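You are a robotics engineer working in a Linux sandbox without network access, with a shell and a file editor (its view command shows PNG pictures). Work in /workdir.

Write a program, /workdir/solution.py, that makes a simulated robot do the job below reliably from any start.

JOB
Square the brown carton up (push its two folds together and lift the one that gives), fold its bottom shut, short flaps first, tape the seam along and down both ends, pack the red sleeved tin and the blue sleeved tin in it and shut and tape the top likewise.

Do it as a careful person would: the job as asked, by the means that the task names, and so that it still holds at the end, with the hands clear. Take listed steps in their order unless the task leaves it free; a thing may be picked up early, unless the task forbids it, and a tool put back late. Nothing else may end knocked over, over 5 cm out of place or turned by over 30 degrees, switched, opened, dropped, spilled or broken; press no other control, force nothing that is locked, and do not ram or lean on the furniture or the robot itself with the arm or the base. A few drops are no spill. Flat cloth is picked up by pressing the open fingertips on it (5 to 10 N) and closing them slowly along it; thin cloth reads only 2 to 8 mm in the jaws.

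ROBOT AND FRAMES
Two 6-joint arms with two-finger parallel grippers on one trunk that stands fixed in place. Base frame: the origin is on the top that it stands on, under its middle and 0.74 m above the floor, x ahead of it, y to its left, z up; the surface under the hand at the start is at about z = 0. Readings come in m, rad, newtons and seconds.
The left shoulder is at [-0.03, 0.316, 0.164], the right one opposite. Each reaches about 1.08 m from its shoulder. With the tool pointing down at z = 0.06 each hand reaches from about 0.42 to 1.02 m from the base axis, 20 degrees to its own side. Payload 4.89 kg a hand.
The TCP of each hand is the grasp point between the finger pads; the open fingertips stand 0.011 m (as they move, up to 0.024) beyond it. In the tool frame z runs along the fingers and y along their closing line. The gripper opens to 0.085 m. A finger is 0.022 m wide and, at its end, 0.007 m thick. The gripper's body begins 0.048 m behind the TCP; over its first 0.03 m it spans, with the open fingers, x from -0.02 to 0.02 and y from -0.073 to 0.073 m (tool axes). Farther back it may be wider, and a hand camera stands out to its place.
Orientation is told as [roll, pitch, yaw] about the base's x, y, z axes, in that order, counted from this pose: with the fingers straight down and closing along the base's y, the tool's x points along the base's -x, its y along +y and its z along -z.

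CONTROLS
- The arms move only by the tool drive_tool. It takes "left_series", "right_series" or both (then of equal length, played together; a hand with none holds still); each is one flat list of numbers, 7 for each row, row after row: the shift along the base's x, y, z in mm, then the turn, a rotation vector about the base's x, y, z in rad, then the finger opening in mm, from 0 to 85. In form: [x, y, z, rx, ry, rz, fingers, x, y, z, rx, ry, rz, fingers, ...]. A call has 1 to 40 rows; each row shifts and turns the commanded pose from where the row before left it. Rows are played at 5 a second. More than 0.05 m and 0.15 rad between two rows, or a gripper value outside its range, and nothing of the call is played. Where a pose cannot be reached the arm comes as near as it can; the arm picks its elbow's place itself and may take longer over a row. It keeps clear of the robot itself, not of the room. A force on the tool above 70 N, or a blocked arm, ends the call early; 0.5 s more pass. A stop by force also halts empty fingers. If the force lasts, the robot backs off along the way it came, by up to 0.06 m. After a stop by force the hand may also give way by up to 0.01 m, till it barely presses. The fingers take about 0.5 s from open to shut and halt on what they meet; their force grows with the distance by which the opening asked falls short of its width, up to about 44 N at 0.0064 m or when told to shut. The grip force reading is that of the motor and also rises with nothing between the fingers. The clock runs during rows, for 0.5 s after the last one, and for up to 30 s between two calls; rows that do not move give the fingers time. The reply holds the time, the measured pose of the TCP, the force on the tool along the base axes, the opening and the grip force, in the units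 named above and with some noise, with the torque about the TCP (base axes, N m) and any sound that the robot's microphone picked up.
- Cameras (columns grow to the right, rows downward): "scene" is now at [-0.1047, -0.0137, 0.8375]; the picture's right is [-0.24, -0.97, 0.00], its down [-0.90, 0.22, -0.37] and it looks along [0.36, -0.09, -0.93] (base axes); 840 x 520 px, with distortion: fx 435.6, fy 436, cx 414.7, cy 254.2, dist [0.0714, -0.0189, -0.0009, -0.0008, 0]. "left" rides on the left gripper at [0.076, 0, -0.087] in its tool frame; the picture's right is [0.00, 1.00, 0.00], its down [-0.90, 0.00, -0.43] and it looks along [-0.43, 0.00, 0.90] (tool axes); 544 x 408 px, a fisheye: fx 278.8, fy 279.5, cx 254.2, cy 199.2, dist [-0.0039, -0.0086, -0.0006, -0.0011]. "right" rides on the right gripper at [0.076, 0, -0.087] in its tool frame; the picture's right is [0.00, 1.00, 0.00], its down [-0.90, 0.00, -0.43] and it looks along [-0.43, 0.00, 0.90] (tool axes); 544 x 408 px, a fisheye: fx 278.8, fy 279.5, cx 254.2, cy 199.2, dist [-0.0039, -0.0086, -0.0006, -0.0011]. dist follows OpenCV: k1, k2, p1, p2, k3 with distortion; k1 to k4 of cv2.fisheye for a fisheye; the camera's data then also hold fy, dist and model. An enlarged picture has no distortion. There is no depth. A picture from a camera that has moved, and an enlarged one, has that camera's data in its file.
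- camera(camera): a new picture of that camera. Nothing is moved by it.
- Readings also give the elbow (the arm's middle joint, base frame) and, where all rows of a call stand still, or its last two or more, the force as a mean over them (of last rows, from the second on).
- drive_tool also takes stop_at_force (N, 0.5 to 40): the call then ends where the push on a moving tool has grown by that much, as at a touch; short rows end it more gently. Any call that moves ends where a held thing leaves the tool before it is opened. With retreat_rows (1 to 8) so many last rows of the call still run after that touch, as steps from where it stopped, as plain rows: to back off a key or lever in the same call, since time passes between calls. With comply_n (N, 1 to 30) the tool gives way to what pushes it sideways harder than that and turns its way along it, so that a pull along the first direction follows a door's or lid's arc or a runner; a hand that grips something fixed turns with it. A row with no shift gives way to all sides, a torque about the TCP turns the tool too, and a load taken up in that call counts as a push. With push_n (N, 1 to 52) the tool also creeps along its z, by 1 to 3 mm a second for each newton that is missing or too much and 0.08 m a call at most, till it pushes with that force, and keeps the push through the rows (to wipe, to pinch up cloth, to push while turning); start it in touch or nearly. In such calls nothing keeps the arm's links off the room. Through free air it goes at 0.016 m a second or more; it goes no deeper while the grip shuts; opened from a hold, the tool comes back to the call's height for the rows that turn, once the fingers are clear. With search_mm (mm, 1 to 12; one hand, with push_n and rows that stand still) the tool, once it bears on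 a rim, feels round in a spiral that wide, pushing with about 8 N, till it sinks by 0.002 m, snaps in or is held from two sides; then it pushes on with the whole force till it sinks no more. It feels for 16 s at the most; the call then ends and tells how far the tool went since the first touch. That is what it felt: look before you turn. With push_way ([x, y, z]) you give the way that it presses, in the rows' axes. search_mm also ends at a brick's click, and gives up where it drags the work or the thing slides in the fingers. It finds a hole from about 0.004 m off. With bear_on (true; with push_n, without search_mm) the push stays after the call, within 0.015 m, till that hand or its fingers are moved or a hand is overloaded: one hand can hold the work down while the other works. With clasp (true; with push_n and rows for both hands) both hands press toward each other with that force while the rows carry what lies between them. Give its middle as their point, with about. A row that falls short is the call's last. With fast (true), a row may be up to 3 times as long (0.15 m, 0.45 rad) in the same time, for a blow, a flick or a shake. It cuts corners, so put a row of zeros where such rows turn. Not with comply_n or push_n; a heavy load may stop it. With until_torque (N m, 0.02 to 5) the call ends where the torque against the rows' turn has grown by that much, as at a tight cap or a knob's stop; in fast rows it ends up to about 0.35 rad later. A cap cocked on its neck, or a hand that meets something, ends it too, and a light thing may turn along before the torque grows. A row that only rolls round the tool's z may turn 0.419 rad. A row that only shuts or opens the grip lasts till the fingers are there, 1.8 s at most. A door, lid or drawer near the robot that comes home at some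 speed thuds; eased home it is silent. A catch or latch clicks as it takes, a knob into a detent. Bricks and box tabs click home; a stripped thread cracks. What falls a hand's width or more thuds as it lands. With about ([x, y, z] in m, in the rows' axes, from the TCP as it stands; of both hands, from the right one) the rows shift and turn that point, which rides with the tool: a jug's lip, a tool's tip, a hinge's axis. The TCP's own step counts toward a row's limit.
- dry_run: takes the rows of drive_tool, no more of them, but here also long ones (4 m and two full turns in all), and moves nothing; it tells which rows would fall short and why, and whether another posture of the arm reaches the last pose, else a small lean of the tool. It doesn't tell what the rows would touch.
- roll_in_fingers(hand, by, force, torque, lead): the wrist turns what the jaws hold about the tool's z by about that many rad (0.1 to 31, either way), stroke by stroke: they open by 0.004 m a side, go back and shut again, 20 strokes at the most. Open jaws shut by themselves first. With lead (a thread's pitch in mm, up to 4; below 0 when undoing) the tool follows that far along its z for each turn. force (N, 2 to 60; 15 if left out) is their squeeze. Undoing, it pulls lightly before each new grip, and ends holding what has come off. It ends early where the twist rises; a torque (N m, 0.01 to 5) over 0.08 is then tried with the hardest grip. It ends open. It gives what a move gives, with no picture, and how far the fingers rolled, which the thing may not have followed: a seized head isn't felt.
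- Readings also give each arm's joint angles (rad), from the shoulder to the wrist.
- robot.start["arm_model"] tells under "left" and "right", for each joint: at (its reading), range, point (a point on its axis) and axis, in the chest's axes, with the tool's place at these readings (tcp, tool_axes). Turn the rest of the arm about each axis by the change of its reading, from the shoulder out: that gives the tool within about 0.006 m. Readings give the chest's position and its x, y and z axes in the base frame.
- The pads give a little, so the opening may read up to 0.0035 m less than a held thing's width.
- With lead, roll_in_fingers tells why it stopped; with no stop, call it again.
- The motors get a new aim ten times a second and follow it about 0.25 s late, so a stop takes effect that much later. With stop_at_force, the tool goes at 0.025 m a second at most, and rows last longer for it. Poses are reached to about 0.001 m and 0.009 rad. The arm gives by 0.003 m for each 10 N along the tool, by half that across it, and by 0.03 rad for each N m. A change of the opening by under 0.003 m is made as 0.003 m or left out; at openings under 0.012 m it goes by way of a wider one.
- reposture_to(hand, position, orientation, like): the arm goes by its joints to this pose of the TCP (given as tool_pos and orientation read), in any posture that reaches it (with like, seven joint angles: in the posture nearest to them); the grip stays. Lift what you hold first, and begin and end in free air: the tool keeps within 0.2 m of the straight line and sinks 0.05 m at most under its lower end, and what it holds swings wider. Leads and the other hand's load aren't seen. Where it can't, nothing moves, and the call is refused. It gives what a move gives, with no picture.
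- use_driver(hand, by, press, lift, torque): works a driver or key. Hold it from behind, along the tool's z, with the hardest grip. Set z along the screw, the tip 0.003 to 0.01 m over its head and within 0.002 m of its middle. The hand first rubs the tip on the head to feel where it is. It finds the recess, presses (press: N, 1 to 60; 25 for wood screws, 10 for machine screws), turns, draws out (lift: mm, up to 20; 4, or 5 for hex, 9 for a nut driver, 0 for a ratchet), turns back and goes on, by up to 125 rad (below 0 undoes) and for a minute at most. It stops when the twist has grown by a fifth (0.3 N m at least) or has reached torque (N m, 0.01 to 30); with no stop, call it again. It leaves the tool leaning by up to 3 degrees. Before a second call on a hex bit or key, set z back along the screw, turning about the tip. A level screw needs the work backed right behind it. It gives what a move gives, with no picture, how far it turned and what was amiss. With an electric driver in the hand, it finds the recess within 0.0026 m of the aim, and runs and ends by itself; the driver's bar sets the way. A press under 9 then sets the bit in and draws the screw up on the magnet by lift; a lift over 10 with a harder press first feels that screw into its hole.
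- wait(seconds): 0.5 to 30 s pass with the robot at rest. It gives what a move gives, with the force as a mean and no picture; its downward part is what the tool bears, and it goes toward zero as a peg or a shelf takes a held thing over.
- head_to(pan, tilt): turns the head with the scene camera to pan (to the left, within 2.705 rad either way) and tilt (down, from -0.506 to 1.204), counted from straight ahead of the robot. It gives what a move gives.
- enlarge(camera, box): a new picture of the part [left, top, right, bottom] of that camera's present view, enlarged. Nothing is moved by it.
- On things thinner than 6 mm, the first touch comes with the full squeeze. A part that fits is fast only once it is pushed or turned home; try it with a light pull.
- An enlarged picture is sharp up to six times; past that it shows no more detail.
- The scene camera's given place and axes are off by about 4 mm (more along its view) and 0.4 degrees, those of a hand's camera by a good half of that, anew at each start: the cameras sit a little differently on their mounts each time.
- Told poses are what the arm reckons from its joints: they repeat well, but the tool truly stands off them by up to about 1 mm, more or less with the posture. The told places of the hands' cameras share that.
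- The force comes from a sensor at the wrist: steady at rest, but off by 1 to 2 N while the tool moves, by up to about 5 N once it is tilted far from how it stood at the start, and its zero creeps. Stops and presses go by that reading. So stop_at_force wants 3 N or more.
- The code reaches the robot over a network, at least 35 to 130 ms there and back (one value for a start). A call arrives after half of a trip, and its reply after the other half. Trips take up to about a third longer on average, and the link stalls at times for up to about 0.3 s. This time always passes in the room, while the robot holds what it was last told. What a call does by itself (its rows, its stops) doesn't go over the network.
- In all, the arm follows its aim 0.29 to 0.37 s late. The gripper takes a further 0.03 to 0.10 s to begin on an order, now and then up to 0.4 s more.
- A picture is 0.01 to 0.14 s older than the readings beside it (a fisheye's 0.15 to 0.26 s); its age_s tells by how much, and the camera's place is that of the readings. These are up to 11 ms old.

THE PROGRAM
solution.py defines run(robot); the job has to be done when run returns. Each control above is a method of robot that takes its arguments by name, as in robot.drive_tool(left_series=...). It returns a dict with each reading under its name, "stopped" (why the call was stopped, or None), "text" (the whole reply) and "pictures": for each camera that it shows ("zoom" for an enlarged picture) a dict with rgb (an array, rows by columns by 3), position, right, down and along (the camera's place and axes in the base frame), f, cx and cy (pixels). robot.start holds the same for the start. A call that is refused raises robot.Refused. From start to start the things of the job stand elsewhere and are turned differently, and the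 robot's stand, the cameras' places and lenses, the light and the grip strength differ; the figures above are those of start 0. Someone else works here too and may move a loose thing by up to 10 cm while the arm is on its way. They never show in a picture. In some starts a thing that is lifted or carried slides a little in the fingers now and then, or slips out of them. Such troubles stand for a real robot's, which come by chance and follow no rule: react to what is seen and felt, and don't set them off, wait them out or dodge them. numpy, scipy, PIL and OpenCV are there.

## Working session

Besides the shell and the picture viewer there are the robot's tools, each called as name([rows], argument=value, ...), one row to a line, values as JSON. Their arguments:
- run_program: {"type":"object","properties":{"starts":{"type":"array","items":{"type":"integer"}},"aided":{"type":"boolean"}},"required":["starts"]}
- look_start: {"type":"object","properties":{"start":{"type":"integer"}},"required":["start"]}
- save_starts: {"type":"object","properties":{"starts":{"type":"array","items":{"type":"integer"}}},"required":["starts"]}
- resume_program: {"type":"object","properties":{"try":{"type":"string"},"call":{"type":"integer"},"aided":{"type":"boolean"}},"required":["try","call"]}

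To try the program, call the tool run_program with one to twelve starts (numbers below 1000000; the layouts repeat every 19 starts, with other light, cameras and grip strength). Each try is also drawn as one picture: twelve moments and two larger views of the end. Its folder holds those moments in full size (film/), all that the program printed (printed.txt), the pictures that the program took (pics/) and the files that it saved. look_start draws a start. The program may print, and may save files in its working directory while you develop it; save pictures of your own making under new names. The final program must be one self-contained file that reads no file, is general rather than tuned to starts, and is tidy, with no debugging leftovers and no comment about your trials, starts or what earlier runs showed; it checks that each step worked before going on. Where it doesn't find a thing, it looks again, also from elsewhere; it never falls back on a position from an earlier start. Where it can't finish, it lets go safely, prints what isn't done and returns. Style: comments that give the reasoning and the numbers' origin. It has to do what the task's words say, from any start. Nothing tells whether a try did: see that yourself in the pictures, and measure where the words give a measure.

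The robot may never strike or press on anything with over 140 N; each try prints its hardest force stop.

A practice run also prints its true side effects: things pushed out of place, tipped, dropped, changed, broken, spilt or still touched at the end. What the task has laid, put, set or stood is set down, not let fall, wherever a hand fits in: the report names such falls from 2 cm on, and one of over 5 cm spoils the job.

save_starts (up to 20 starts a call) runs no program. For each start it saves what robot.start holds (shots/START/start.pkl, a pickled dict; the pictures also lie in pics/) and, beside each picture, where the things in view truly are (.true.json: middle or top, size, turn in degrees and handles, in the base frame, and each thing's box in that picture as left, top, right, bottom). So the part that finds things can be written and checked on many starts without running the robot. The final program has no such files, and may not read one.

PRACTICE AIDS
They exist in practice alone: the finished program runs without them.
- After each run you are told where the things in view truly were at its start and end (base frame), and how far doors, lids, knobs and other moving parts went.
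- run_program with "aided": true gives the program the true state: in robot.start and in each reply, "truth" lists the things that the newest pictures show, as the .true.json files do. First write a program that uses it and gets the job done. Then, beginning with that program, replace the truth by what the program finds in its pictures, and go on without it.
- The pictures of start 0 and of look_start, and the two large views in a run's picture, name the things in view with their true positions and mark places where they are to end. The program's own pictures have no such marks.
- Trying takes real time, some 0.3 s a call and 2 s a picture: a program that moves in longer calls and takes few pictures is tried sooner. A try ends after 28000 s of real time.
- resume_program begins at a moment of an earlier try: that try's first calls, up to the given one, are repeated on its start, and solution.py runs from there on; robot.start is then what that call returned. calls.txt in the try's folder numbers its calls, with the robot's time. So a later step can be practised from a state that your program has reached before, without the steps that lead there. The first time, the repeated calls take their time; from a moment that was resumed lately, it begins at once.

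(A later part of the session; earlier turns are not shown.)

View /workdir/v/a.png

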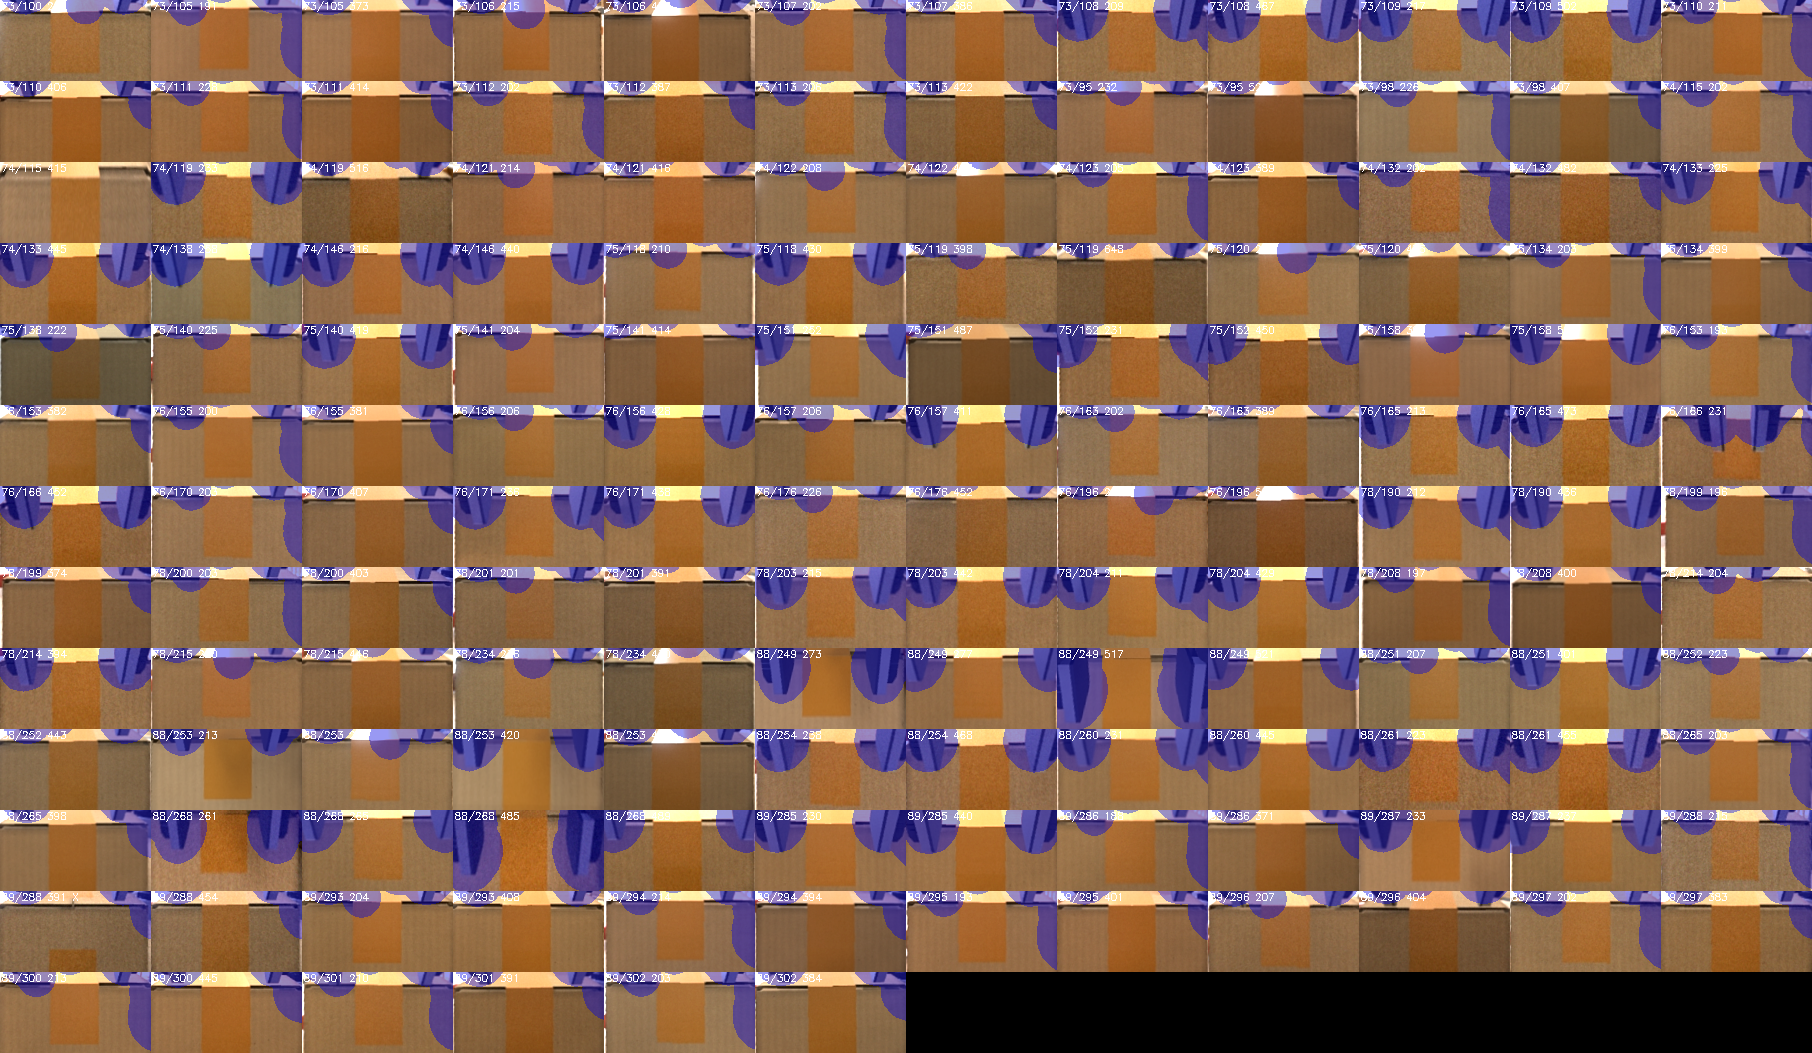

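View /workdir/v/b.png

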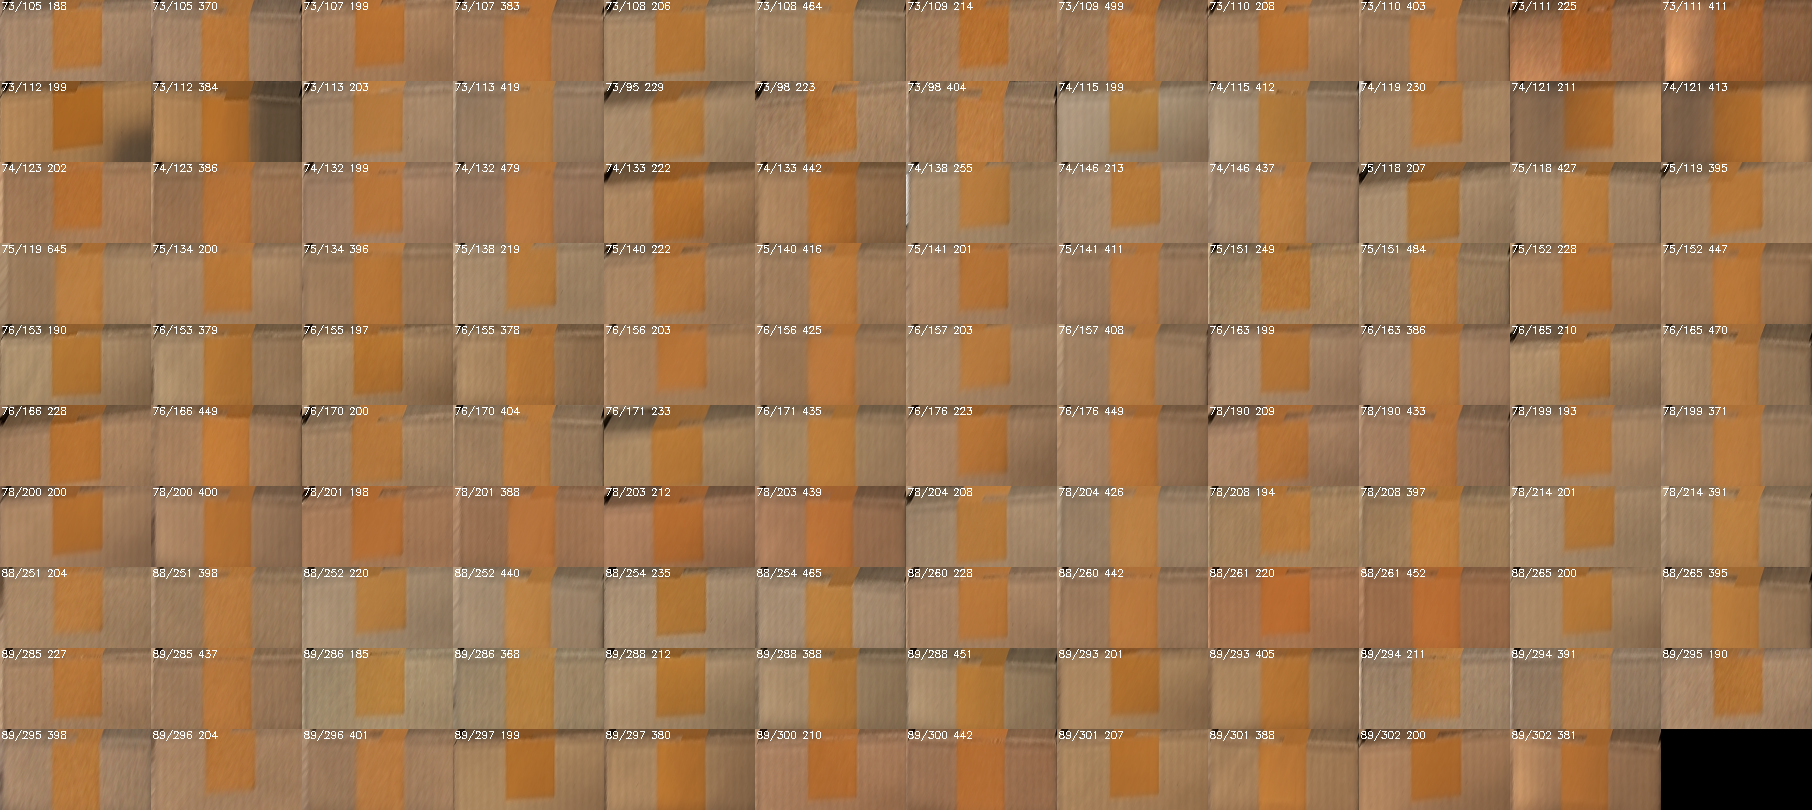

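View /workdir/v/c.png

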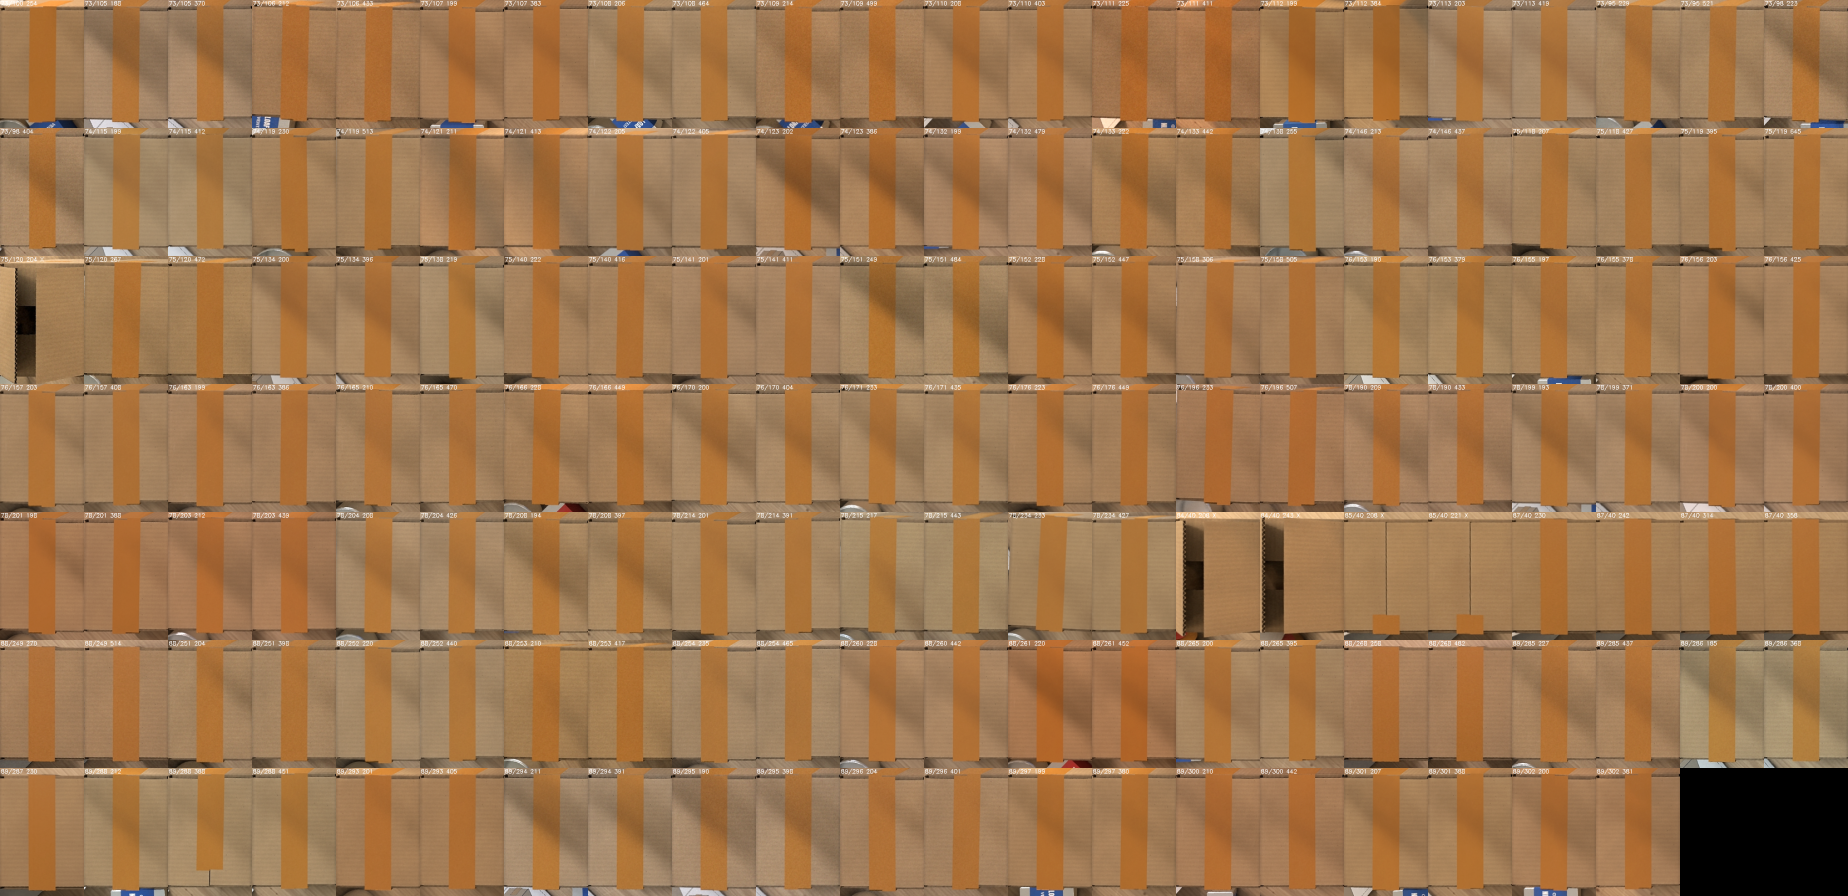

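```bash
cd /workdir; awk '$1+0>=335 && $1+0<=392 || (p && !($1+0)) {p=1; print} $1+0>392{p=0}' runs/089_start288/log.txt | cut -c1-230; cat runs/089_start288/printed.txt | cut -c1-150; grep -n "def gun_pose" -B14 -A10 src/*.py | cut -c1-200
```

```text
335 pick:2072/grip:567 t=927 |l p[290,-238,33] F[0.9,1.2,0.9] M[-0.2,-0.05,0.15] w22.1
336 tape:2404/lift:2082 t=929 |l p[290,-238,82] F[0.8,1.3,-3.3] M[-0.2,-0.29,0.11] w22.1
337 tape:2432/travel:635 t=934 |l p[164,-121,251] F[0.9,-0.3,-4.7] M[0.12,-0.01,-0.09] w22.1
338 hand_picture:1266/wait:570 t=935 |l p[164,-121,251] F[0.7,-0.2,-4.8] M[0.1,-0.04,-0.08] w22.1 |r p[290,-385,502] F[0.2,2.5,-0.3] M[-0.28,0.03,-0.17] w0.0
339 grip_on_gun:1332/hand_picture:1270 t=935 camera left
  GUN IN HAND roller off [  3.7534   0.     -12.4121] pitch 1.1
  rooms [26]
340 begin:641/travel:635 t=944 |r p[331,29,200] F[-0.6,0.1,0.5] M[0.0,-0.1,0.03] w65.1
341 tape:2439/hold_down:2427 t=948 |r p[331,30,127] F[-2.1,-0.4,9.1] M[-0.01,-0.06,-0.03] w66.0
342 hold_down:2428/press:578 t=949 |r p[331,30,125] F[-2.4,-0.9,9.6] M[0.0,-0.05,-0.05] w66.0
343 hold_down:2428/press:578 t=950 |r p[331,31,124] F[-2.8,-0.9,13.1] M[-0.15,-0.08,-0.14] w66.5
344 hold_down:2428/press:578 t=952 |r p[331,31,124] F[-3.2,-1.8,16.3] M[-0.18,-0.12,-0.09] w66.7
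345 tape:2440 t=954 |l p[176,-99,252] F[0.0,-0.6,-4.9] M[0.13,-0.12,0.02] w22.1
346 tape:2444/stroke:2420 t=956 |l p[193,-82,254] F[-2.7,-3.6,-5.4] M[-0.6,0.6,-0.13] w22.1 H:rip
347 stroke:2421/press:578 t=958 |l p[195,-80,254] F[-4.5,-4.6,-4.2] M[-0.69,0.74,-0.09] w22.1
      roller [-112.8   10.5   60.6] F [-6.   0.2  0.7]
348 tape:2444/stroke:2420 t=960 |l p[195,-80,275] F[-3.8,-5.4,-6.0] M[-0.69,0.81,-0.1] w22.1 H:rip
      roller [-112.4   11.6   81.2] F [-6.1 -0.9 -1.1]
349 tape:2444/stroke:2420 t=963 |l p[196,-80,301] F[-2.7,-3.2,-2.1] M[-0.31,0.41,0.04] w22.1 H:rip
350 stroke:2421/press:578 t=964 |l p[199,-77,302] F[-3.3,-3.6,1.0] M[-0.54,0.61,-0.01] w22.1
351 stroke:2421/press:578 t=966 |l p[200,-76,303] F[-3.6,-4.0,2.2] M[-0.62,0.64,-0.01] w22.1
      roller [-105.2   10.8  109.7] F [-5.  -0.   7.1]
352 tape:2446 t=969 |l p[209,-68,321] F[0.7,-0.7,-4.9] M[0.13,-0.04,-0.01] w22.1
353 tape:2447/stroke:2420 t=971 |l p[207,-68,313] F[0.7,-0.3,-4.1] M[0.16,0.03,-0.04] w22.1
354 stroke:2421/press:578 t=973 |l p[208,-69,311] F[0.9,-0.2,-4.4] M[0.13,0.03,-0.06] w22.1
355 stroke:2421/press:578 t=975 |l p[207,-68,309] F[0.5,-0.6,2.6] M[0.19,0.07,-0.06] w22.1
356 stroke:2421/press:578 t=976 |l p[207,-68,309] F[0.4,-0.5,3.2] M[0.17,0.03,-0.05] w22.1
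357 stroke:2421/press:578 t=978 |l p[207,-68,309] F[0.5,-1.1,5.1] M[0.21,0.01,-0.04] w22.1
      roller [-88.7  11.8 116. ] F [ 0.  -0.7 10. ]
358 tape:2447/stroke:2420 t=981 |l p[238,-38,310] F[-0.4,-1.2,5.2] M[-0.05,0.17,-0.04] w22.1 H:rip,rip
      roller [-63.8  10.8 116. ] F [-0.7 -0.2 10.1]
359 tape:2451 t=982 |r p[331,30,174] F[-1.3,0.5,0.1] M[-0.05,-0.16,0.1] w65.1 STOP stopped in row 3 (right hand): the held thing left the tool; the commanded pose is now the
360 tape:2451 t=983 |r p[330,29,200] F[-0.2,-0.1,-0.1] M[0.01,-0.01,0.0] w65.1
361 tape:2452/grip:567 t=985 |r p[330,29,199] F[-0.6,-0.1,-0.2] M[0.01,-0.05,0.02] w0.0
362 tape:2453/fold_back:654 t=992 |r p[290,-385,502] F[-0.4,1.4,0.2] M[-0.13,0.01,-0.05] w0.0
363 tape:2454/stroke:2420 t=995 |l p[267,-12,309] F[-0.2,-0.7,-1.6] M[0.1,0.01,0.01] w22.1
364 stroke:2421/press:578 t=997 |l p[267,-12,309] F[0.0,-0.2,3.1] M[0.08,0.04,0.0] w22.1 H:rip
365 stroke:2421/press:578 t=998 |l p[267,-12,308] F[0.4,-0.8,5.8] M[0.06,0.05,0.02] w22.1
      roller [-44.4   9.3 116.2] F [ 0.2 -0.4 10.7]
366 tape:2454/stroke:2420 t=1002 |l p[309,28,303] F[-0.2,-0.9,2.8] M[-0.12,0.33,-0.05] w22.1 H:rip,rip
367 stroke:2421/press:578 t=1004 |l p[309,28,303] F[0.4,-0.4,6.7] M[-0.07,0.3,-0.02] w22.1
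368 stroke:2421/press:578 t=1005 |l p[308,28,303] F[0.2,-1.0,4.1] M[-0.15,0.22,0.01] w22.1
      roller [-15.6  10.7 116.1] F [-0.1 -0.4  9. ]
369 tape:2454/stroke:2420 t=1009 |l p[356,72,293] F[-0.1,-0.1,2.9] M[-0.33,0.43,-0.07] w22.1 H:rip,rip
      roller [ 22.7  10.6 115.7] F [0.3 0.4 7.8]
370 tape:2454/stroke:2420 t=1013 |l p[403,116,280] F[0.0,-0.2,1.9] M[-0.35,0.53,-0.14] w22.1 H:rip,rip
371 stroke:2421/press:578 t=1015 |l p[403,116,280] F[0.1,-0.3,1.8] M[-0.36,0.53,-0.15] w22.1
372 stroke:2421/press:578 t=1016 |l p[404,116,279] F[1.3,0.8,5.8] M[-0.34,0.64,-0.19] w22.1
373 stroke:2421/press:578 t=1018 |l p[403,116,280] F[0.2,-0.2,1.9] M[-0.27,0.52,-0.17] w22.1
374 stroke:2421/press:578 t=1019 |l p[403,116,280] F[0.1,-0.4,1.7] M[-0.31,0.48,-0.12] w22.1
375 stroke:2421/press:578 t=1021 |l p[404,116,279] F[1.5,1.2,5.0] M[-0.44,0.59,-0.22] w22.1
376 stroke:2421/press:578 t=1022 |l p[403,116,280] F[0.2,-0.2,1.2] M[-0.33,0.48,-0.15] w22.1
377 stroke:2421/press:578 t=1024 |l p[404,116,279] F[0.5,0.8,4.7] M[-0.45,0.54,-0.08] w22.1
378 stroke:2421/press:578 t=1025 |l p[403,116,280] F[1.0,-0.4,2.7] M[-0.31,0.39,-0.03] w22.1
  !!TROUBLE ('the left hand found nothing to press on',) tape:2454 stroke:2421 _press:2639 press:579
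379 open:2087/grip:567 t=1027 |r p[290,-385,502] F[-0.7,1.6,0.3] M[-0.15,-0.03,-0.03] w16.1
380 notice_move:2027/glance:1233 t=1027 camera scene
  find_box (291 -5 43.4) up1 [66, 66, 90, 90] a90 err(-1 -0 1.4) 0.65
381 let_go:2051/withdraw:597 t=1029 |l p[403,117,358] F[0.4,0.5,-4.4] M[0.14,-0.12,-0.1] w22.1 |r p[290,-385,502] F[-0.4,1.9,0.4] M[-0.18,0.0,-0.08] w16.1
382 put:2099/travel:635 t=1033 |l p[289,-238,83] F[1.2,0.9,-3.5] M[-0.14,-0.23,0.1] w22.1 H:snap
383 put:2100/lower:584 t=1036 |l p[290,-237,33] F[-0.3,0.0,1.0] M[-0.06,0.12,0.0] w22.1
384 open:2087/grip:567 t=1039 |l p[290,-237,33] F[0.7,0.6,0.4] M[-0.09,0.05,0.05] w49.7
385 put:2103/leave:2093 t=1040 |l p[290,-237,112] F[0.3,0.9,0.0] M[-0.1,0.05,0.05] w49.7
386 clear_view:1223/fold_back:654 t=1045 |l p[290,385,503] F[0.8,-0.3,-1.4] M[0.13,-0.06,0.06] w49.7
387 look:1237/glance:1233 t=1045 camera scene
  find_box (291 -5 43.4) up1 [66, 66, 90, 90] a90 err(-1 -0 1.4) 0.65
388 box:1348/close_up:1263 t=1045 enlarge scene
  BOX (291 -6 43.4) up1 [66, 66, 90, 90] a90 err(-1 -1 1.4) 
  TAPE (0,) True
  TAPE (-1,) True
  rooms [44]
389 begin:641/travel:635 t=1054 |l p[429,125,148] F[1.1,1.3,0.9] M[-0.03,0.07,0.0] w49.7
390 hand_picture:1266/wait:570 t=1056 |l p[429,125,148] F[1.0,1.1,1.3] M[0.01,0.03,-0.02] w49.7 |r p[290,-385,502] F[-0.9,1.6,0.2] M[-0.15,-0.07,-0.03] w16.1
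391 tape_goes_down:2022/hand_picture:1270 t=1056 camera left
  TAPE (1,) False
  rooms [15]
392 begin:641/travel:635 t=1061 |l p[288,-237,112] F[0.7,1.0,0.5] M[-0.14,0.07,0.09] w49.7
Letting go and looking again: the left hand found nothing to press on.
done
steps 11@296 12@329 13@454 real 1840
src/e_job.py-33-
src/e_job.py-34-
src/e_job.py-35-def rising(place, grip):
src/e_job.py-36-    """The tool until a gripped thing leaves the table. Held so far back, the gun would pivot if lifted flat, so the right hand stands it on its nose."""
src/e_job.py-37-    nose = X * (ROLLER[0] + ROLLER_RADIUS)
src/e_job.py-38-    return [place @ placed(nose, nose, turn(Y, angle)) @ grip for angle in sweep(0, 60 * is_near(grip, TAPING_GRIPS["right"], 0.02, 15), 10)]
src/e_job.py-39-
src/e_job.py-40-
src/e_job.py-41-def reaching(place, grip):
src/e_job.py-42-    """The tool lined up before a grip, at it, and lifted."""
src/e_job.py-43-    poses = rising(place, grip)
src/e_job.py-44-    return [lined_up(poses[0], grip), *poses, raised(poses[-1], 0.05)]
src/e_job.py-45-
src/e_job.py-46-
src/e_job.py:47:def gun_pose(along, height, tilt):
src/e_job.py-48-    """In the box's ground frame, the gun with its roller's middle there, its handle tilted ahead of upright."""
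src/e_job.py-49-    nose, roll_side = -Z * cos(tilt) - X * sin(tilt), Z * sin(tilt) - X * cos(tilt)
src/e_job.py-50-    return placed(ROLLER, np.array([along, 0, height]), np.column_stack([nose, roll_side, np.cross(nose, roll_side)]))
src/e_job.py-51-
src/e_job.py-52-
src/e_job.py-53-def fold_edge(flat, lean, side, along, height):
src/e_job.py-54-    """A half open hand beside a fold, touching it with the fingertips' inner edges only.
src/e_job.py-55-
src/e_job.py-56-    Flat finger faces would pinch both layers of card and lock the fold.
src/e_job.py-57-    """
```

```bash
cd /workdir; python - <<'E'
import glob,re
from collections import Counter,defaultdict
C=defaultdict(Counter)
for f in glob.glob('runs/07[3-9]*/log.txt')+glob.glob('runs/08*/log.txt'):
    cur=None;n=0
    for l in open(f):
        m=re.match(r'\d+ (\w+):\d+/press:',l)
        if m: cur=m[1]; n+=1
        elif cur: C[cur][n]+=1; cur=None; n=0
for k,c in C.items(): print(k,sorted(c.items()))
E
grep -h "TROUBLE" runs/07[3-9]*/log.txt runs/08*/log.txt | grep -c "nothing to press"; grep -l "nothing to press" runs/07[3-9]*/printed.txt runs/08*/printed.txt runs/09*/printed.txt
cat > /tmp/tm.py <<'E'
import sys; sys.path.insert(0,'/workdir/dev')
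from see import *
R=pickle.load(open('/tmp/tapeprof.pkl','rb'))
for name,sel in (('seam',lambda r:not r['end']),('zoomwall',lambda r:r['end'] and r['kind']=='zoom'),('hand',lambda r:r['kind']=='hand')):
    rows=[]
    for r in filter(sel,R):
        B=r['c']@S.BLUE; s=r['s']>0.95
        idx=np.arange(10+8,10+41,4) if r['end'] else np.arange(115-90,115+91,10)
        ridx=np.arange(10+8,10+65,4) if r['end'] else idx
        side=B[ridx][:,[30,120]][s[ridx][:,[30,120]]]
        if not len(side): print('no ref',r['run'],r['call']); continue
        d=(np.median(side)-B[idx,75])[s[idx,75]]
        old=(B[idx][:,[30,120]].mean(1)-B[idx,75])[s[idx][:,[30,75,120]].all(1)]
        rows.append((np.sort(d)[0],np.sort(d)[1],np.median(d),old.min() if len(old) else np.nan,len(d),len(side),r['run'],r['call'],d))
    rows.sort(key=lambda x:x[0]); print(name,len(rows),'least refs',min(x[5] for x in rows),'least seen',min(x[4] for x in rows))
    for x in rows[:10]: print('  %.2f %.2f med %.2f old %.2f n%d %d %s %d'%x[:8],np.round(x[8],2) if x[0]<0.2 else '')
E
OMP_NUM_THREADS=1 python /tmp/tm.py
```

```text
drag [(1, 5), (2, 52), (3, 55), (4, 11)]
square [(1, 1), (2, 69), (3, 12)]
fold_long_flaps [(1, 14), (2, 55), (3, 68), (4, 92), (5, 51), (6, 16), (7, 2), (8, 2)]
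hold_down [(1, 38), (2, 155), (3, 86), (4, 24), (5, 3), (6, 1), (8, 3)]
stroke [(1, 519), (2, 239), (3, 115), (4, 32), (5, 2), (6, 1), (8, 1)]
6
runs/074_start138/printed.txt
runs/078_start195/printed.txt
runs/078_start215/printed.txt
runs/089_start288/printed.txt
runs/090_start308/printed.txt
runs/091_start325/printed.txt
seam 152 least refs 38 least seen 19
  -0.03 -0.02 med -0.01 old -0.12 n19 38 084_start40 208 [-0.03 -0.02 -0.02 -0.02 -0.02 -0.01 -0.01 -0.01 -0.02 -0.01 -0.01 -0.   -0.01 -0.01 -0.01 -0.   -0.    0.   -0.  ]
  -0.02 -0.02 med -0.01 old -0.06 n19 38 075_start120 204 [-0.01 -0.02 -0.02 -0.02 -0.    0.   -0.   -0.   -0.   -0.02 -0.01 -0.01 -0.01 -0.   -0.    0.   -0.01 -0.01 -0.01]
  -0.01 -0.01 med 0.00 old -0.09 n19 38 084_start40 243 [-0.01 -0.   -0.01 -0.   -0.    0.01  0.    0.01  0.    0.    0.    0.01  0.    0.    0.    0.01  0.01  0.01  0.  ]
  0.00 0.01 med 0.02 old 0.01 n19 38 085_start40 208 [0.02 0.   0.01 0.02 0.02 0.03 0.01 0.02 0.03 0.03 0.03 0.03 0.03 0.02 0.02 0.02 0.28 0.57 0.56]
  0.01 0.02 med 0.03 old 0.02 n19 38 085_start40 221 [0.02 0.01 0.02 0.03 0.03 0.02 0.03 0.02 0.04 0.03 0.04 0.04 0.03 0.03 0.03 0.03 0.31 0.55 0.55]
  0.06 0.07 med 0.57 old 0.06 n19 38 089_start288 388 [0.57 0.56 0.57 0.57 0.56 0.58 0.56 0.55 0.56 0.57 0.58 0.6  0.59 0.6  0.6  0.61 0.27 0.06 0.07]
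  0.44 0.45 med 0.51 old 0.45 n19 38 088_start249 514 
  0.44 0.46 med 0.52 old 0.46 n19 38 087_start40 242 
  0.45 0.45 med 0.52 old 0.45 n19 38 088_start249 270 
  0.45 0.46 med 0.52 old 0.46 n19 38 087_start40 314 
zoomwall 119 least refs 30 least seen 9
  0.42 0.43 med 0.56 old 0.46 n9 30 076_start171 233 
  0.42 0.42 med 0.43 old 0.42 n9 30 078_start201 388 
  0.43 0.44 med 0.45 old 0.45 n9 30 089_start294 391 
  0.43 0.43 med 0.43 old 0.43 n9 30 076_start156 425 
  0.43 0.43 med 0.44 old 0.43 n9 30 089_start296 401 
  0.44 0.44 med 0.52 old 0.44 n9 30 073_start95 229 
  0.44 0.44 med 0.44 old 0.44 n9 30 075_start119 645 
  0.44 0.48 med 0.51 old 0.46 n9 30 078_start201 198 
  0.44 0.47 med 0.56 old 0.47 n9 30 078_start190 209 
  0.45 0.47 med 0.48 old 0.45 n9 30 088_start251 204 
no ref 088_start249 517
no ref 088_start268 485
hand 148 least refs 10 least seen 6
  -0.10 -0.05 med -0.02 old -0.02 n9 30 089_start288 391 [-0.1  -0.05 -0.03 -0.02 -0.02 -0.01 -0.    0.    0.  ]
  0.14 0.24 med 0.38 old 0.21 n9 30 088_start253 423 [0.14 0.24 0.29 0.34 0.38 0.42 0.44 0.46 0.49]
  0.18 0.29 med 0.43 old 0.25 n9 30 073_start106 436 [0.18 0.29 0.34 0.38 0.43 0.45 0.47 0.5  0.51]
  0.19 0.28 med 0.41 old 0.26 n9 30 076_start196 510 [0.19 0.28 0.33 0.38 0.41 0.43 0.46 0.49 0.51]
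  0.22 0.25 med 0.30 old 0.24 n6 30 075_start158 309 
  0.23 0.27 med 0.33 old 0.25 n7 30 088_start253 217 
  0.24 0.30 med 0.36 old 0.27 n9 30 076_start196 236 
  0.24 0.25 med 0.29 old 0.27 n8 30 074_start121 214 
  0.25 0.27 med 0.30 old 0.27 n7 30 075_start120 270 
  0.29 0.30 med 0.31 old 0.31 n8 30 078_start201 201 
```

```bash
cd /workdir; cat > /tmp/e102.py <<'E'
exec(open('/tmp/ed1.py').read())
s=open('/workdir/src/d_see.py').read()
a=s.index('def shows_tape'); b=s.index('# The leaflets are A3')
new='''def shows_tape(picture, box, end):
    """Whether tape lies all along an end wall (-1, 1) or the seam (0) of the standing box."""
    start, way, length = ([end * OUTER[0], 0, box.top() - 0.008], -Z, 0.032) if end else ([-0.09, 0, box.top()], X, 0.18)

    def blueness(length, asides):
        points = [start + along * way + aside * Y for along, aside in product(sweep(0, length, 0.004), asides)]
        colours, seen = picture.sample(apply(box.ground(), np.array(points)), 0.002)
        return colours[seen > 0.95] @ BLUE

    # Fingers may hide much of the card beside the strip, so it is sampled widely. It is bluer than
    # tape by about 0.5, and still by 0.15 where the tape shines.
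    card = blueness(max(length, 0.08), (-0.06, -0.045, -0.033, 0.033, 0.045, 0.06))
    return not len(card) or (np.median(card) - blueness(length, [0]) < 0.15).sum() <= 1


'''
open('/workdir/src/d_see.py','w').write(s[:a]+new+s[b:])
sub('b_arm.py','''        for _ in range(8):
            missing = force - (unloaded - arm.force) @ direction
            if abs(missing) < 0.3 + 0.11 * force:
                return
            self.drive({arm: [pose(direction * np.clip(missing * give, -0.006, 0.006)) @ arm.aim]}, 0.003, settle=True)
        raise Trouble(f"the {arm.side} hand found nothing to press on")
''','''        missing = 0
        for _ in range(8):
            before, missing = missing, force - (unloaded - arm.force) @ direction
            if abs(missing) < 0.3 + 0.11 * force:
                return
            if before * missing < 0:   # it has overshot: the joints move in jerks, and full steps would hunt for ever
                give /= 2
            self.drive({arm: [pose(direction * np.clip(missing * give, -0.006, 0.006)) @ arm.aim]}, 0.003, settle=True)
        if (unloaded - arm.force) @ direction < 0.7 * force:   # the forces asked for have that much to spare
            raise Trouble(f"the {arm.side} hand found nothing to press on")
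''')
E
python /tmp/e102.py; cat > /tmp/tm2.py <<'E'
import sys; sys.path.insert(0,'/workdir/dev')
from see import *
from replay import surveyed
R=pickle.load(open('/tmp/tapeprof.pkl','rb')); n=0
for r in R:
    pic=picture_of(r['l'],xlib.loadpic(r['f'])); v=S.shows_tape(pic,box_of(r['b']),r['end']); n+=1
    if not v or not r['old']: print(r['run'],r['call'],r['kind'],r['end'],'old',r['old'],'new',v)
print(n)
E
OMP_NUM_THREADS=1 python /tmp/tm2.py; for r in 074_start138 078_start195 078_start215; do echo == $r; grep -B11 "TROUBLE.*nothing to press" runs/$r/log.txt | cut -c1-150; done
```

```text
075_start120 204 zoom 0 old False new False
084_start40 208 zoom 0 old False new False
084_start40 243 zoom 0 old False new False
085_start40 208 zoom 0 old False new False
085_start40 221 zoom 0 old False new False
089_start288 388 zoom 0 old True new False
089_start288 391 hand 1 old False new False
421
== 074_start138
412 begin:595/travel:589 t=1220 |r p[480,-180,197] F[-0.9,0.1,0.4] M[-0.03,-0.11,-0.03] w0.0
413 fold_long_flaps:2189 t=1221 |r p[456,-162,169] F[-0.7,-0.6,0.8] M[0.03,-0.11,0.0] w0.0
414 fold_long_flaps:2190 t=1228 |r p[384,-95,135] F[1.6,-1.5,5.4] M[-0.03,-0.12,0.01] w0.0
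415 fold_long_flaps:2191/press:537 t=1229 |r p[384,-95,133] F[1.3,-1.4,5.6] M[-0.04,-0.19,-0.02] w0.0
416 fold_long_flaps:2191/press:537 t=1231 |r p[384,-95,132] F[1.9,-1.6,5.3] M[-0.06,-0.14,0.01] w0.0
417 fold_long_flaps:2191/press:537 t=1232 |r p[384,-94,130] F[1.9,-1.5,6.3] M[-0.06,-0.16,0.01] w0.0
418 fold_long_flaps:2191/press:537 t=1234 |r p[384,-94,130] F[-1.4,-1.5,8.5] M[-0.07,-0.12,-0.01] w0.0
419 fold_long_flaps:2191/press:537 t=1235 |r p[384,-94,130] F[1.0,-1.6,8.8] M[-0.03,-0.14,0.0] w0.0
420 fold_long_flaps:2191/press:537 t=1237 |r p[384,-94,130] F[-2.2,-1.6,12.3] M[-0.03,-0.08,0.01] w0.0
421 fold_long_flaps:2191/press:537 t=1238 |r p[384,-94,130] F[-2.1,-1.6,12.1] M[-0.03,-0.08,0.02] w0.0
422 fold_long_flaps:2191/press:537 t=1240 |r p[384,-94,130] F[1.0,-1.7,9.5] M[-0.04,-0.14,0.0] w0.0
  !!TROUBLE ('the right hand found nothing to press on',) fold_long_flaps:2191 _press:2439 press:538
== 078_start195
  rooms [3]
289 begin:610/travel:604 t=1094 |r p[436,206,270] F[-1.7,-1.1,-0.5] M[0.16,-0.2,0.02] w65.2
290 tape:2289/hold_down:2278 t=1098 |r p[435,206,196] F[-1.7,-1.6,-0.2] M[0.22,-0.22,-0.02] w65.2
291 hold_down:2279/press:549 t=1099 |r p[436,206,191] F[-1.6,-1.6,-0.2] M[0.22,-0.2,-0.02] w65.2
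292 hold_down:2279/press:549 t=1101 |r p[436,206,186] F[-1.7,-1.8,-0.3] M[0.25,-0.2,-0.03] w65.2
293 hold_down:2279/press:549 t=1103 |r p[436,206,182] F[-1.5,-1.7,-0.2] M[0.23,-0.18,-0.01] w65.2
294 hold_down:2279/press:549 t=1105 |r p[436,206,177] F[-1.2,-1.4,-0.5] M[0.19,-0.14,-0.01] w65.2
295 hold_down:2279/press:549 t=1107 |r p[435,206,172] F[-1.6,-1.3,0.5] M[0.2,-0.23,0.01] w65.2
296 hold_down:2279/press:549 t=1109 |r p[436,206,168] F[-1.8,-1.7,-0.2] M[0.24,-0.22,-0.02] w65.2
297 hold_down:2279/press:549 t=1111 |r p[435,206,163] F[-1.8,-1.4,-0.1] M[0.18,-0.24,0.01] w65.2
298 hold_down:2279/press:549 t=1113 |r p[436,206,158] F[-1.8,-1.8,0.0] M[0.25,-0.24,-0.02] w65.2
  !!TROUBLE ('the right hand found nothing to press on',) tape:2289 hold_down:2279 _press:2487 press:550
--
  rooms [9]
437 begin:610/travel:604 t=1521 |r p[384,258,270] F[-1.1,-2.3,0.4] M[0.31,-0.17,-0.09] w65.5
438 tape:2289/hold_down:2278 t=1525 |r p[384,258,196] F[-1.1,-2.1,0.1] M[0.29,-0.15,-0.06] w65.5
439 hold_down:2279/press:549 t=1527 |r p[384,258,192] F[-1.3,-2.1,-0.3] M[0.26,-0.14,-0.05] w65.5
440 hold_down:2279/press:549 t=1528 |r p[384,258,186] F[-1.4,-2.9,0.1] M[0.37,-0.19,-0.12] w65.5
441 hold_down:2279/press:549 t=1530 |r p[384,258,182] F[-1.7,-2.4,-0.4] M[0.32,-0.19,-0.08] w65.5
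442 hold_down:2279/press:549 t=1532 |r p[384,258,177] F[-1.2,-2.1,-0.3] M[0.26,-0.14,-0.08] w65.5
443 hold_down:2279/press:549 t=1534 |r p[384,258,171] F[-1.3,-2.7,-0.1] M[0.35,-0.17,-0.1] w65.5
444 hold_down:2279/press:549 t=1536 |r p[384,258,167] F[-1.3,-2.4,0.2] M[0.32,-0.18,-0.08] w65.5
445 hold_down:2279/press:549 t=1538 |r p[384,258,162] F[-1.4,-2.3,0.5] M[0.29,-0.21,-0.08] w65.5
446 hold_down:2279/press:549 t=1540 |r p[384,258,157] F[-1.2,-2.2,-0.1] M[0.29,-0.16,-0.08] w65.5
  !!TROUBLE ('the right hand found nothing to press on',) tape:2289 hold_down:2279 _press:2487 press:550
--
  rooms [9]
468 begin:610/travel:604 t=1606 |r p[384,259,270] F[-1.3,-2.8,-0.1] M[0.36,-0.16,-0.11] w65.5
469 tape:2289/hold_down:2278 t=1609 |r p[384,258,196] F[-1.3,-2.3,-0.2] M[0.29,-0.13,-0.08] w65.5
470 hold_down:2279/press:549 t=1611 |r p[384,258,192] F[-1.1,-2.4,-0.6] M[0.3,-0.09,-0.08] w65.5
471 hold_down:2279/press:549 t=1613 |r p[384,258,187] F[-1.6,-2.2,-0.4] M[0.3,-0.17,-0.07] w65.5
472 hold_down:2279/press:549 t=1615 |r p[384,258,182] F[-0.9,-2.0,0.1] M[0.26,-0.12,-0.08] w65.5
473 hold_down:2279/press:549 t=1617 |r p[384,258,177] F[-1.4,-2.1,0.1] M[0.29,-0.18,-0.05] w65.5
474 hold_down:2279/press:549 t=1618 |r p[384,258,172] F[-0.9,-2.1,-0.2] M[0.26,-0.1,-0.07] w65.5
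475 hold_down:2279/press:549 t=1620 |r p[384,258,167] F[-1.1,-2.0,-0.2] M[0.26,-0.13,-0.06] w65.5
476 hold_down:2279/press:549 t=1622 |r p[384,258,162] F[-1.3,-2.4,-0.2] M[0.3,-0.16,-0.05] w65.5
477 hold_down:2279/press:549 t=1624 |r p[384,258,158] F[-1.2,-2.7,-0.1] M[0.34,-0.14,-0.08] w65.5
  !!TROUBLE ('the right hand found nothing to press on',) tape:2289 hold_down:2279 _press:2487 press:550
== 078_start215
326 begin:610/travel:604 t=1007 |r p[428,-203,198] F[-0.9,1.1,-1.4] M[-0.1,-0.03,0.08] w0.0
327 fold_long_flaps:2238 t=1008 |r p[403,-185,168] F[-0.5,1.1,-1.7] M[-0.08,0.02,0.1] w0.0
328 fold_long_flaps:2239 t=1014 |r p[324,-132,133] F[1.9,1.0,3.1] M[-0.12,-0.09,0.1] w0.0
329 fold_long_flaps:2240/press:549 t=1016 |r p[324,-132,132] F[1.7,0.0,2.6] M[-0.09,-0.01,0.13] w0.0
330 fold_long_flaps:2240/press:549 t=1018 |r p[324,-132,131] F[0.8,-0.3,6.3] M[-0.09,0.01,0.1] w0.0
331 fold_long_flaps:2240/press:549 t=1019 |r p[324,-132,130] F[-2.7,0.2,10.9] M[-0.13,0.03,0.11] w0.0
332 fold_long_flaps:2240/press:549 t=1021 |r p[324,-132,131] F[0.0,-0.4,7.2] M[-0.09,-0.03,0.08] w0.0
333 fold_long_flaps:2240/press:549 t=1022 |r p[324,-132,131] F[0.7,-0.3,7.0] M[-0.1,0.05,0.13] w0.0
334 fold_long_flaps:2240/press:549 t=1024 |r p[324,-132,130] F[-1.9,-0.3,10.7] M[-0.07,0.14,0.12] w0.0
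335 fold_long_flaps:2240/press:549 t=1025 |r p[324,-132,131] F[0.5,-0.4,7.2] M[-0.09,0.03,0.11] w0.0
336 fold_long_flaps:2240/press:549 t=1027 |r p[324,-132,131] F[0.4,-0.4,7.6] M[-0.12,-0.02,0.1] w0.0
  !!TROUBLE ('the right hand found nothing to press on',) fold_long_flaps:2240 _press:2487 press:550
```

```bash
cd /workdir; cat > /tmp/t325.py <<'E'
import sys; sys.path.insert(0,'/workdir/dev')
from see import *
from replay import surveyed
j=surveyed('091_start325'); j.choose_sites(); r='/workdir/runs/091_start325/pics/'
print(mm(j.folding_site), j.plan.worker.side)
site=j.plan.for_taping(j.folding_site)
for n,shut in (('354',()),('627',(-1,))):
    f=glob.glob(r+n+'_zoom.png')[0]; pic=j.eyes.scene_picture(xlib.loadpic(f))
    b=S.upside_down(site)
    if shut: b=S.Box(b.frame@S.pose(0*S.Z,S.turn(S.X,180)),shut)
    b=b.but(folded=(65,65,90,90)); b,sc=S.find_box(pic,[b],j.cell.clutter); b=S.fit_box(pic,b)[0]
    print(n,mm(b.ground()),sc,'seam',S.shows_tape(pic,b,0))
    for h in {'354':('357','361'),'627':('630','634')}[n]:
        g=glob.glob(r+h+'_*.png')[0]; D=xlib.loadpic(g)
        Rc=np.column_stack([D['right'],D['down'],D['along']]); Rt=Rc@np.array([[0,1,0],[-0.9,0,-0.43],[-0.43,0,0.9]]); tool=S.pose(D['position']-Rt@[0.076,0,-0.087],Rt)
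        end=int(np.sign(S.apply(S.inverse(b.ground()),np.array(D['position']))[0]))
        for w in (0.085,0.05):
            fingers=[[*S.apply(tool,[0,side*(w/2+out),along]),rad] for side in(1,-1) for out,along,rad in((0.004,0.01,0.014),(0.008,-0.008,0.016),(0.016,-0.03,0.022),(-0.02,-0.068,0.025))]
            print('  ',h,end,w,S.shows_tape(S.Picture(D,np.array(fingers)),b,end))
pickle.dump((j.folding_site,j.cell.clutter,j.cell.blocks),open('/tmp/s325.pkl','wb'))
E
OMP_NUM_THREADS=1 python /tmp/t325.py; OMP_NUM_THREADS=1 python /tmp/q16.py; cat dev/kall.sh; grep -n "BALL_PART\|def body" -A3 src/b_arm.py | head -80
```

```text
(370 -480 65.0) right
354 (368 -479 45.3) 0.7749299403954014 seam True
   357 -1 0.085 True
   357 -1 0.05 True
   361 1 0.085 True
   361 1 0.05 True
627 (365 -478 45.2) 0.7705739589755227 seam False
   630 -1 0.085 False
   630 -1 0.05 False
   634 1 0.085 True
   634 1 0.05 True
[0, 0, 0] left 15 p [0.019 0.02  0.248] z [-0.664 -0.342 -0.664] x [ 0.242 -0.94   0.242] top 0.25
[0, 0, 0] right 15 p [ 0.    -0.052  0.255] z [ 0.     0.5   -0.866] x [0.    0.866 0.5  ] top 0.25
[0.005, 0, 2] left 8 p [0.019 0.02  0.248] z [-0.664 -0.342 -0.664] x [ 0.242 -0.94   0.242] top 0.25
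[0.005, 0, 2] right 8 p [-0.    -0.048  0.255] z [ 0.     0.342 -0.94 ] x [-0.    -0.94  -0.342] top 0.25
[-0.005, 0, -2] left 15 p [0.019 0.02  0.248] z [-0.664 -0.342 -0.664] x [ 0.242 -0.94   0.242] top 0.25
[-0.005, 0, -2] right 15 p [ 0.    -0.052  0.255] z [ 0.     0.5   -0.866] x [0.    0.866 0.5  ] top 0.25
[0, 0.005, 0] left 17 p [0.019 0.02  0.248] z [-0.664 -0.342 -0.664] x [ 0.242 -0.94   0.242] top 0.25
[0, 0.005, 0] right 17 p [-0.    -0.052  0.255] z [ 0.     0.5   -0.866] x [0.    0.866 0.5  ] top 0.25
[0, -0.005, 0] left 13 p [0.019 0.02  0.248] z [-0.664 -0.342 -0.664] x [ 0.242 -0.94   0.242] top 0.25
[0, -0.005, 0] right 13 p [-0.    -0.052  0.255] z [ 0.     0.5   -0.866] x [0.    0.866 0.5  ] top 0.25
#!/bin/bash
cd /workdir; L=${@:-0 1 3 4 5 6 7 8 9 10 11 12 13 14 15 16 17 18}
echo $L | tr ' ' '\n' | OMP_NUM_THREADS=1 xargs -P2 -n1 python dev/kmock.py 2>&1 | sort -n | sed 's/np.float64//g' | cut -c1-${W:-400}
20:BALL_PART = np.repeat(np.arange(len(RADII)), BALL_COUNTS)
21-BALL_SHARE = np.concatenate([np.linspace(0, 1, count) for count in BALL_COUNTS])[:, None]
22-# Parts that can meet, with the gap at which the controller starts to hold them apart.
23-PAIR_A, PAIR_B, PAIR_GAP = map(np.array, zip(
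--
26:PADDING = np.where(BALL_PART < LINKS, 0.018, 0.0025)   # against the other arm; the grippers may come nearer
27-# The head's post, its foot and its bracket, as capsules.
28-POST_FROM = np.array([[0, 0, 0.1], [0, 0, 0], [0.05, 0, 0.09]])
29-POST_TO = np.array([[-0.12, 0, 0.8], [0, 0, 0.05], [-0.06, 0, 0.09]])
--
123:    def body(self, joints, opening, load):
124-        """The arm with its load as balls, and its room from its own parts, the post and its joints' ends."""
125-        tools, a, b = self.shape(joints, opening)
126-        own = segment_distance(a[..., PAIR_A, :], b[..., PAIR_A, :], a[..., PAIR_B, :], b[..., PAIR_B, :])
--
128:        centres = np.concatenate([a[..., BALL_PART, :] * (1 - BALL_SHARE) + b[..., BALL_PART, :] * BALL_SHARE,
129-                                  apply(tools, load[:, :3])], -2)
130:        radii = np.concatenate([RADII[BALL_PART], load[:, 3]]) + 0 * centres[..., 0]
131-        post = segment_distance(centres[..., None, :], centres[..., None, :], POST_FROM, POST_TO) - POST_RADII
132:        held = centres[..., len(BALL_PART):, None, :]   # the controller does not keep this off the arm's first links
133-        links = segment_distance(held, held, a[..., None, :3, :], b[..., None, :3, :]) - RADII[:3] - load[:, 3:] - 0.01
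134-        limits = np.minimum(joints - self.lowest_joints, JOINT_HIGH - joints).min(-1) * 0.2   # 0.05 rad counts as 1 cm
135-        stretch = (1 - np.cos(joints[..., 2])) * UPPER_ARM * FOREARM / (UPPER_ARM + FOREARM)   # the reach that is left
--
214:        part = np.concatenate([BALL_PART, np.full(len(load), FINGERS)])
215-        room = self.room_at(balls, [work])
216-        room = np.where(part == FINGERS, room + 0.01, np.minimum(room, balls[..., 2] - balls[..., 3] + 0.01))
217-        for block in self.blocks.get(work, ()):   # the work's place is known well, so less room will do
--
355:            room[..., np.argmax(BALL_PART == FINGERS) - BALL_COUNTS[0]:] -= 0.008   # the fingertips outreach their balls, and a load may slide
356-            # A wrist over its own base would leave the first joint's angle open for the controller.
357-            reach = (UPPER_ARM * np.sin(joints[:, 1]) + FOREARM * np.sin(joints[:, 1] + joints[:, 2])
358-                     + WRIST * np.cos(joints[:, 1] + joints[:, 2] - joints[:, 3]))
--
360:            passing = ball_distance(balls[:, np.flatnonzero(BALL_PART >= LINKS)], other[np.flatnonzero(BALL_PART < LINKS)], 0.1) - 0.045
361-            return np.column_stack([passing, room[0], own, room_between(balls, other), reach - 0.05, room[1]])
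362-
363-        if clearance(goal[None])[0, 1:-len(arm.load) or None].min() < -0.025:   # the table holds up a load that would hang lower
```

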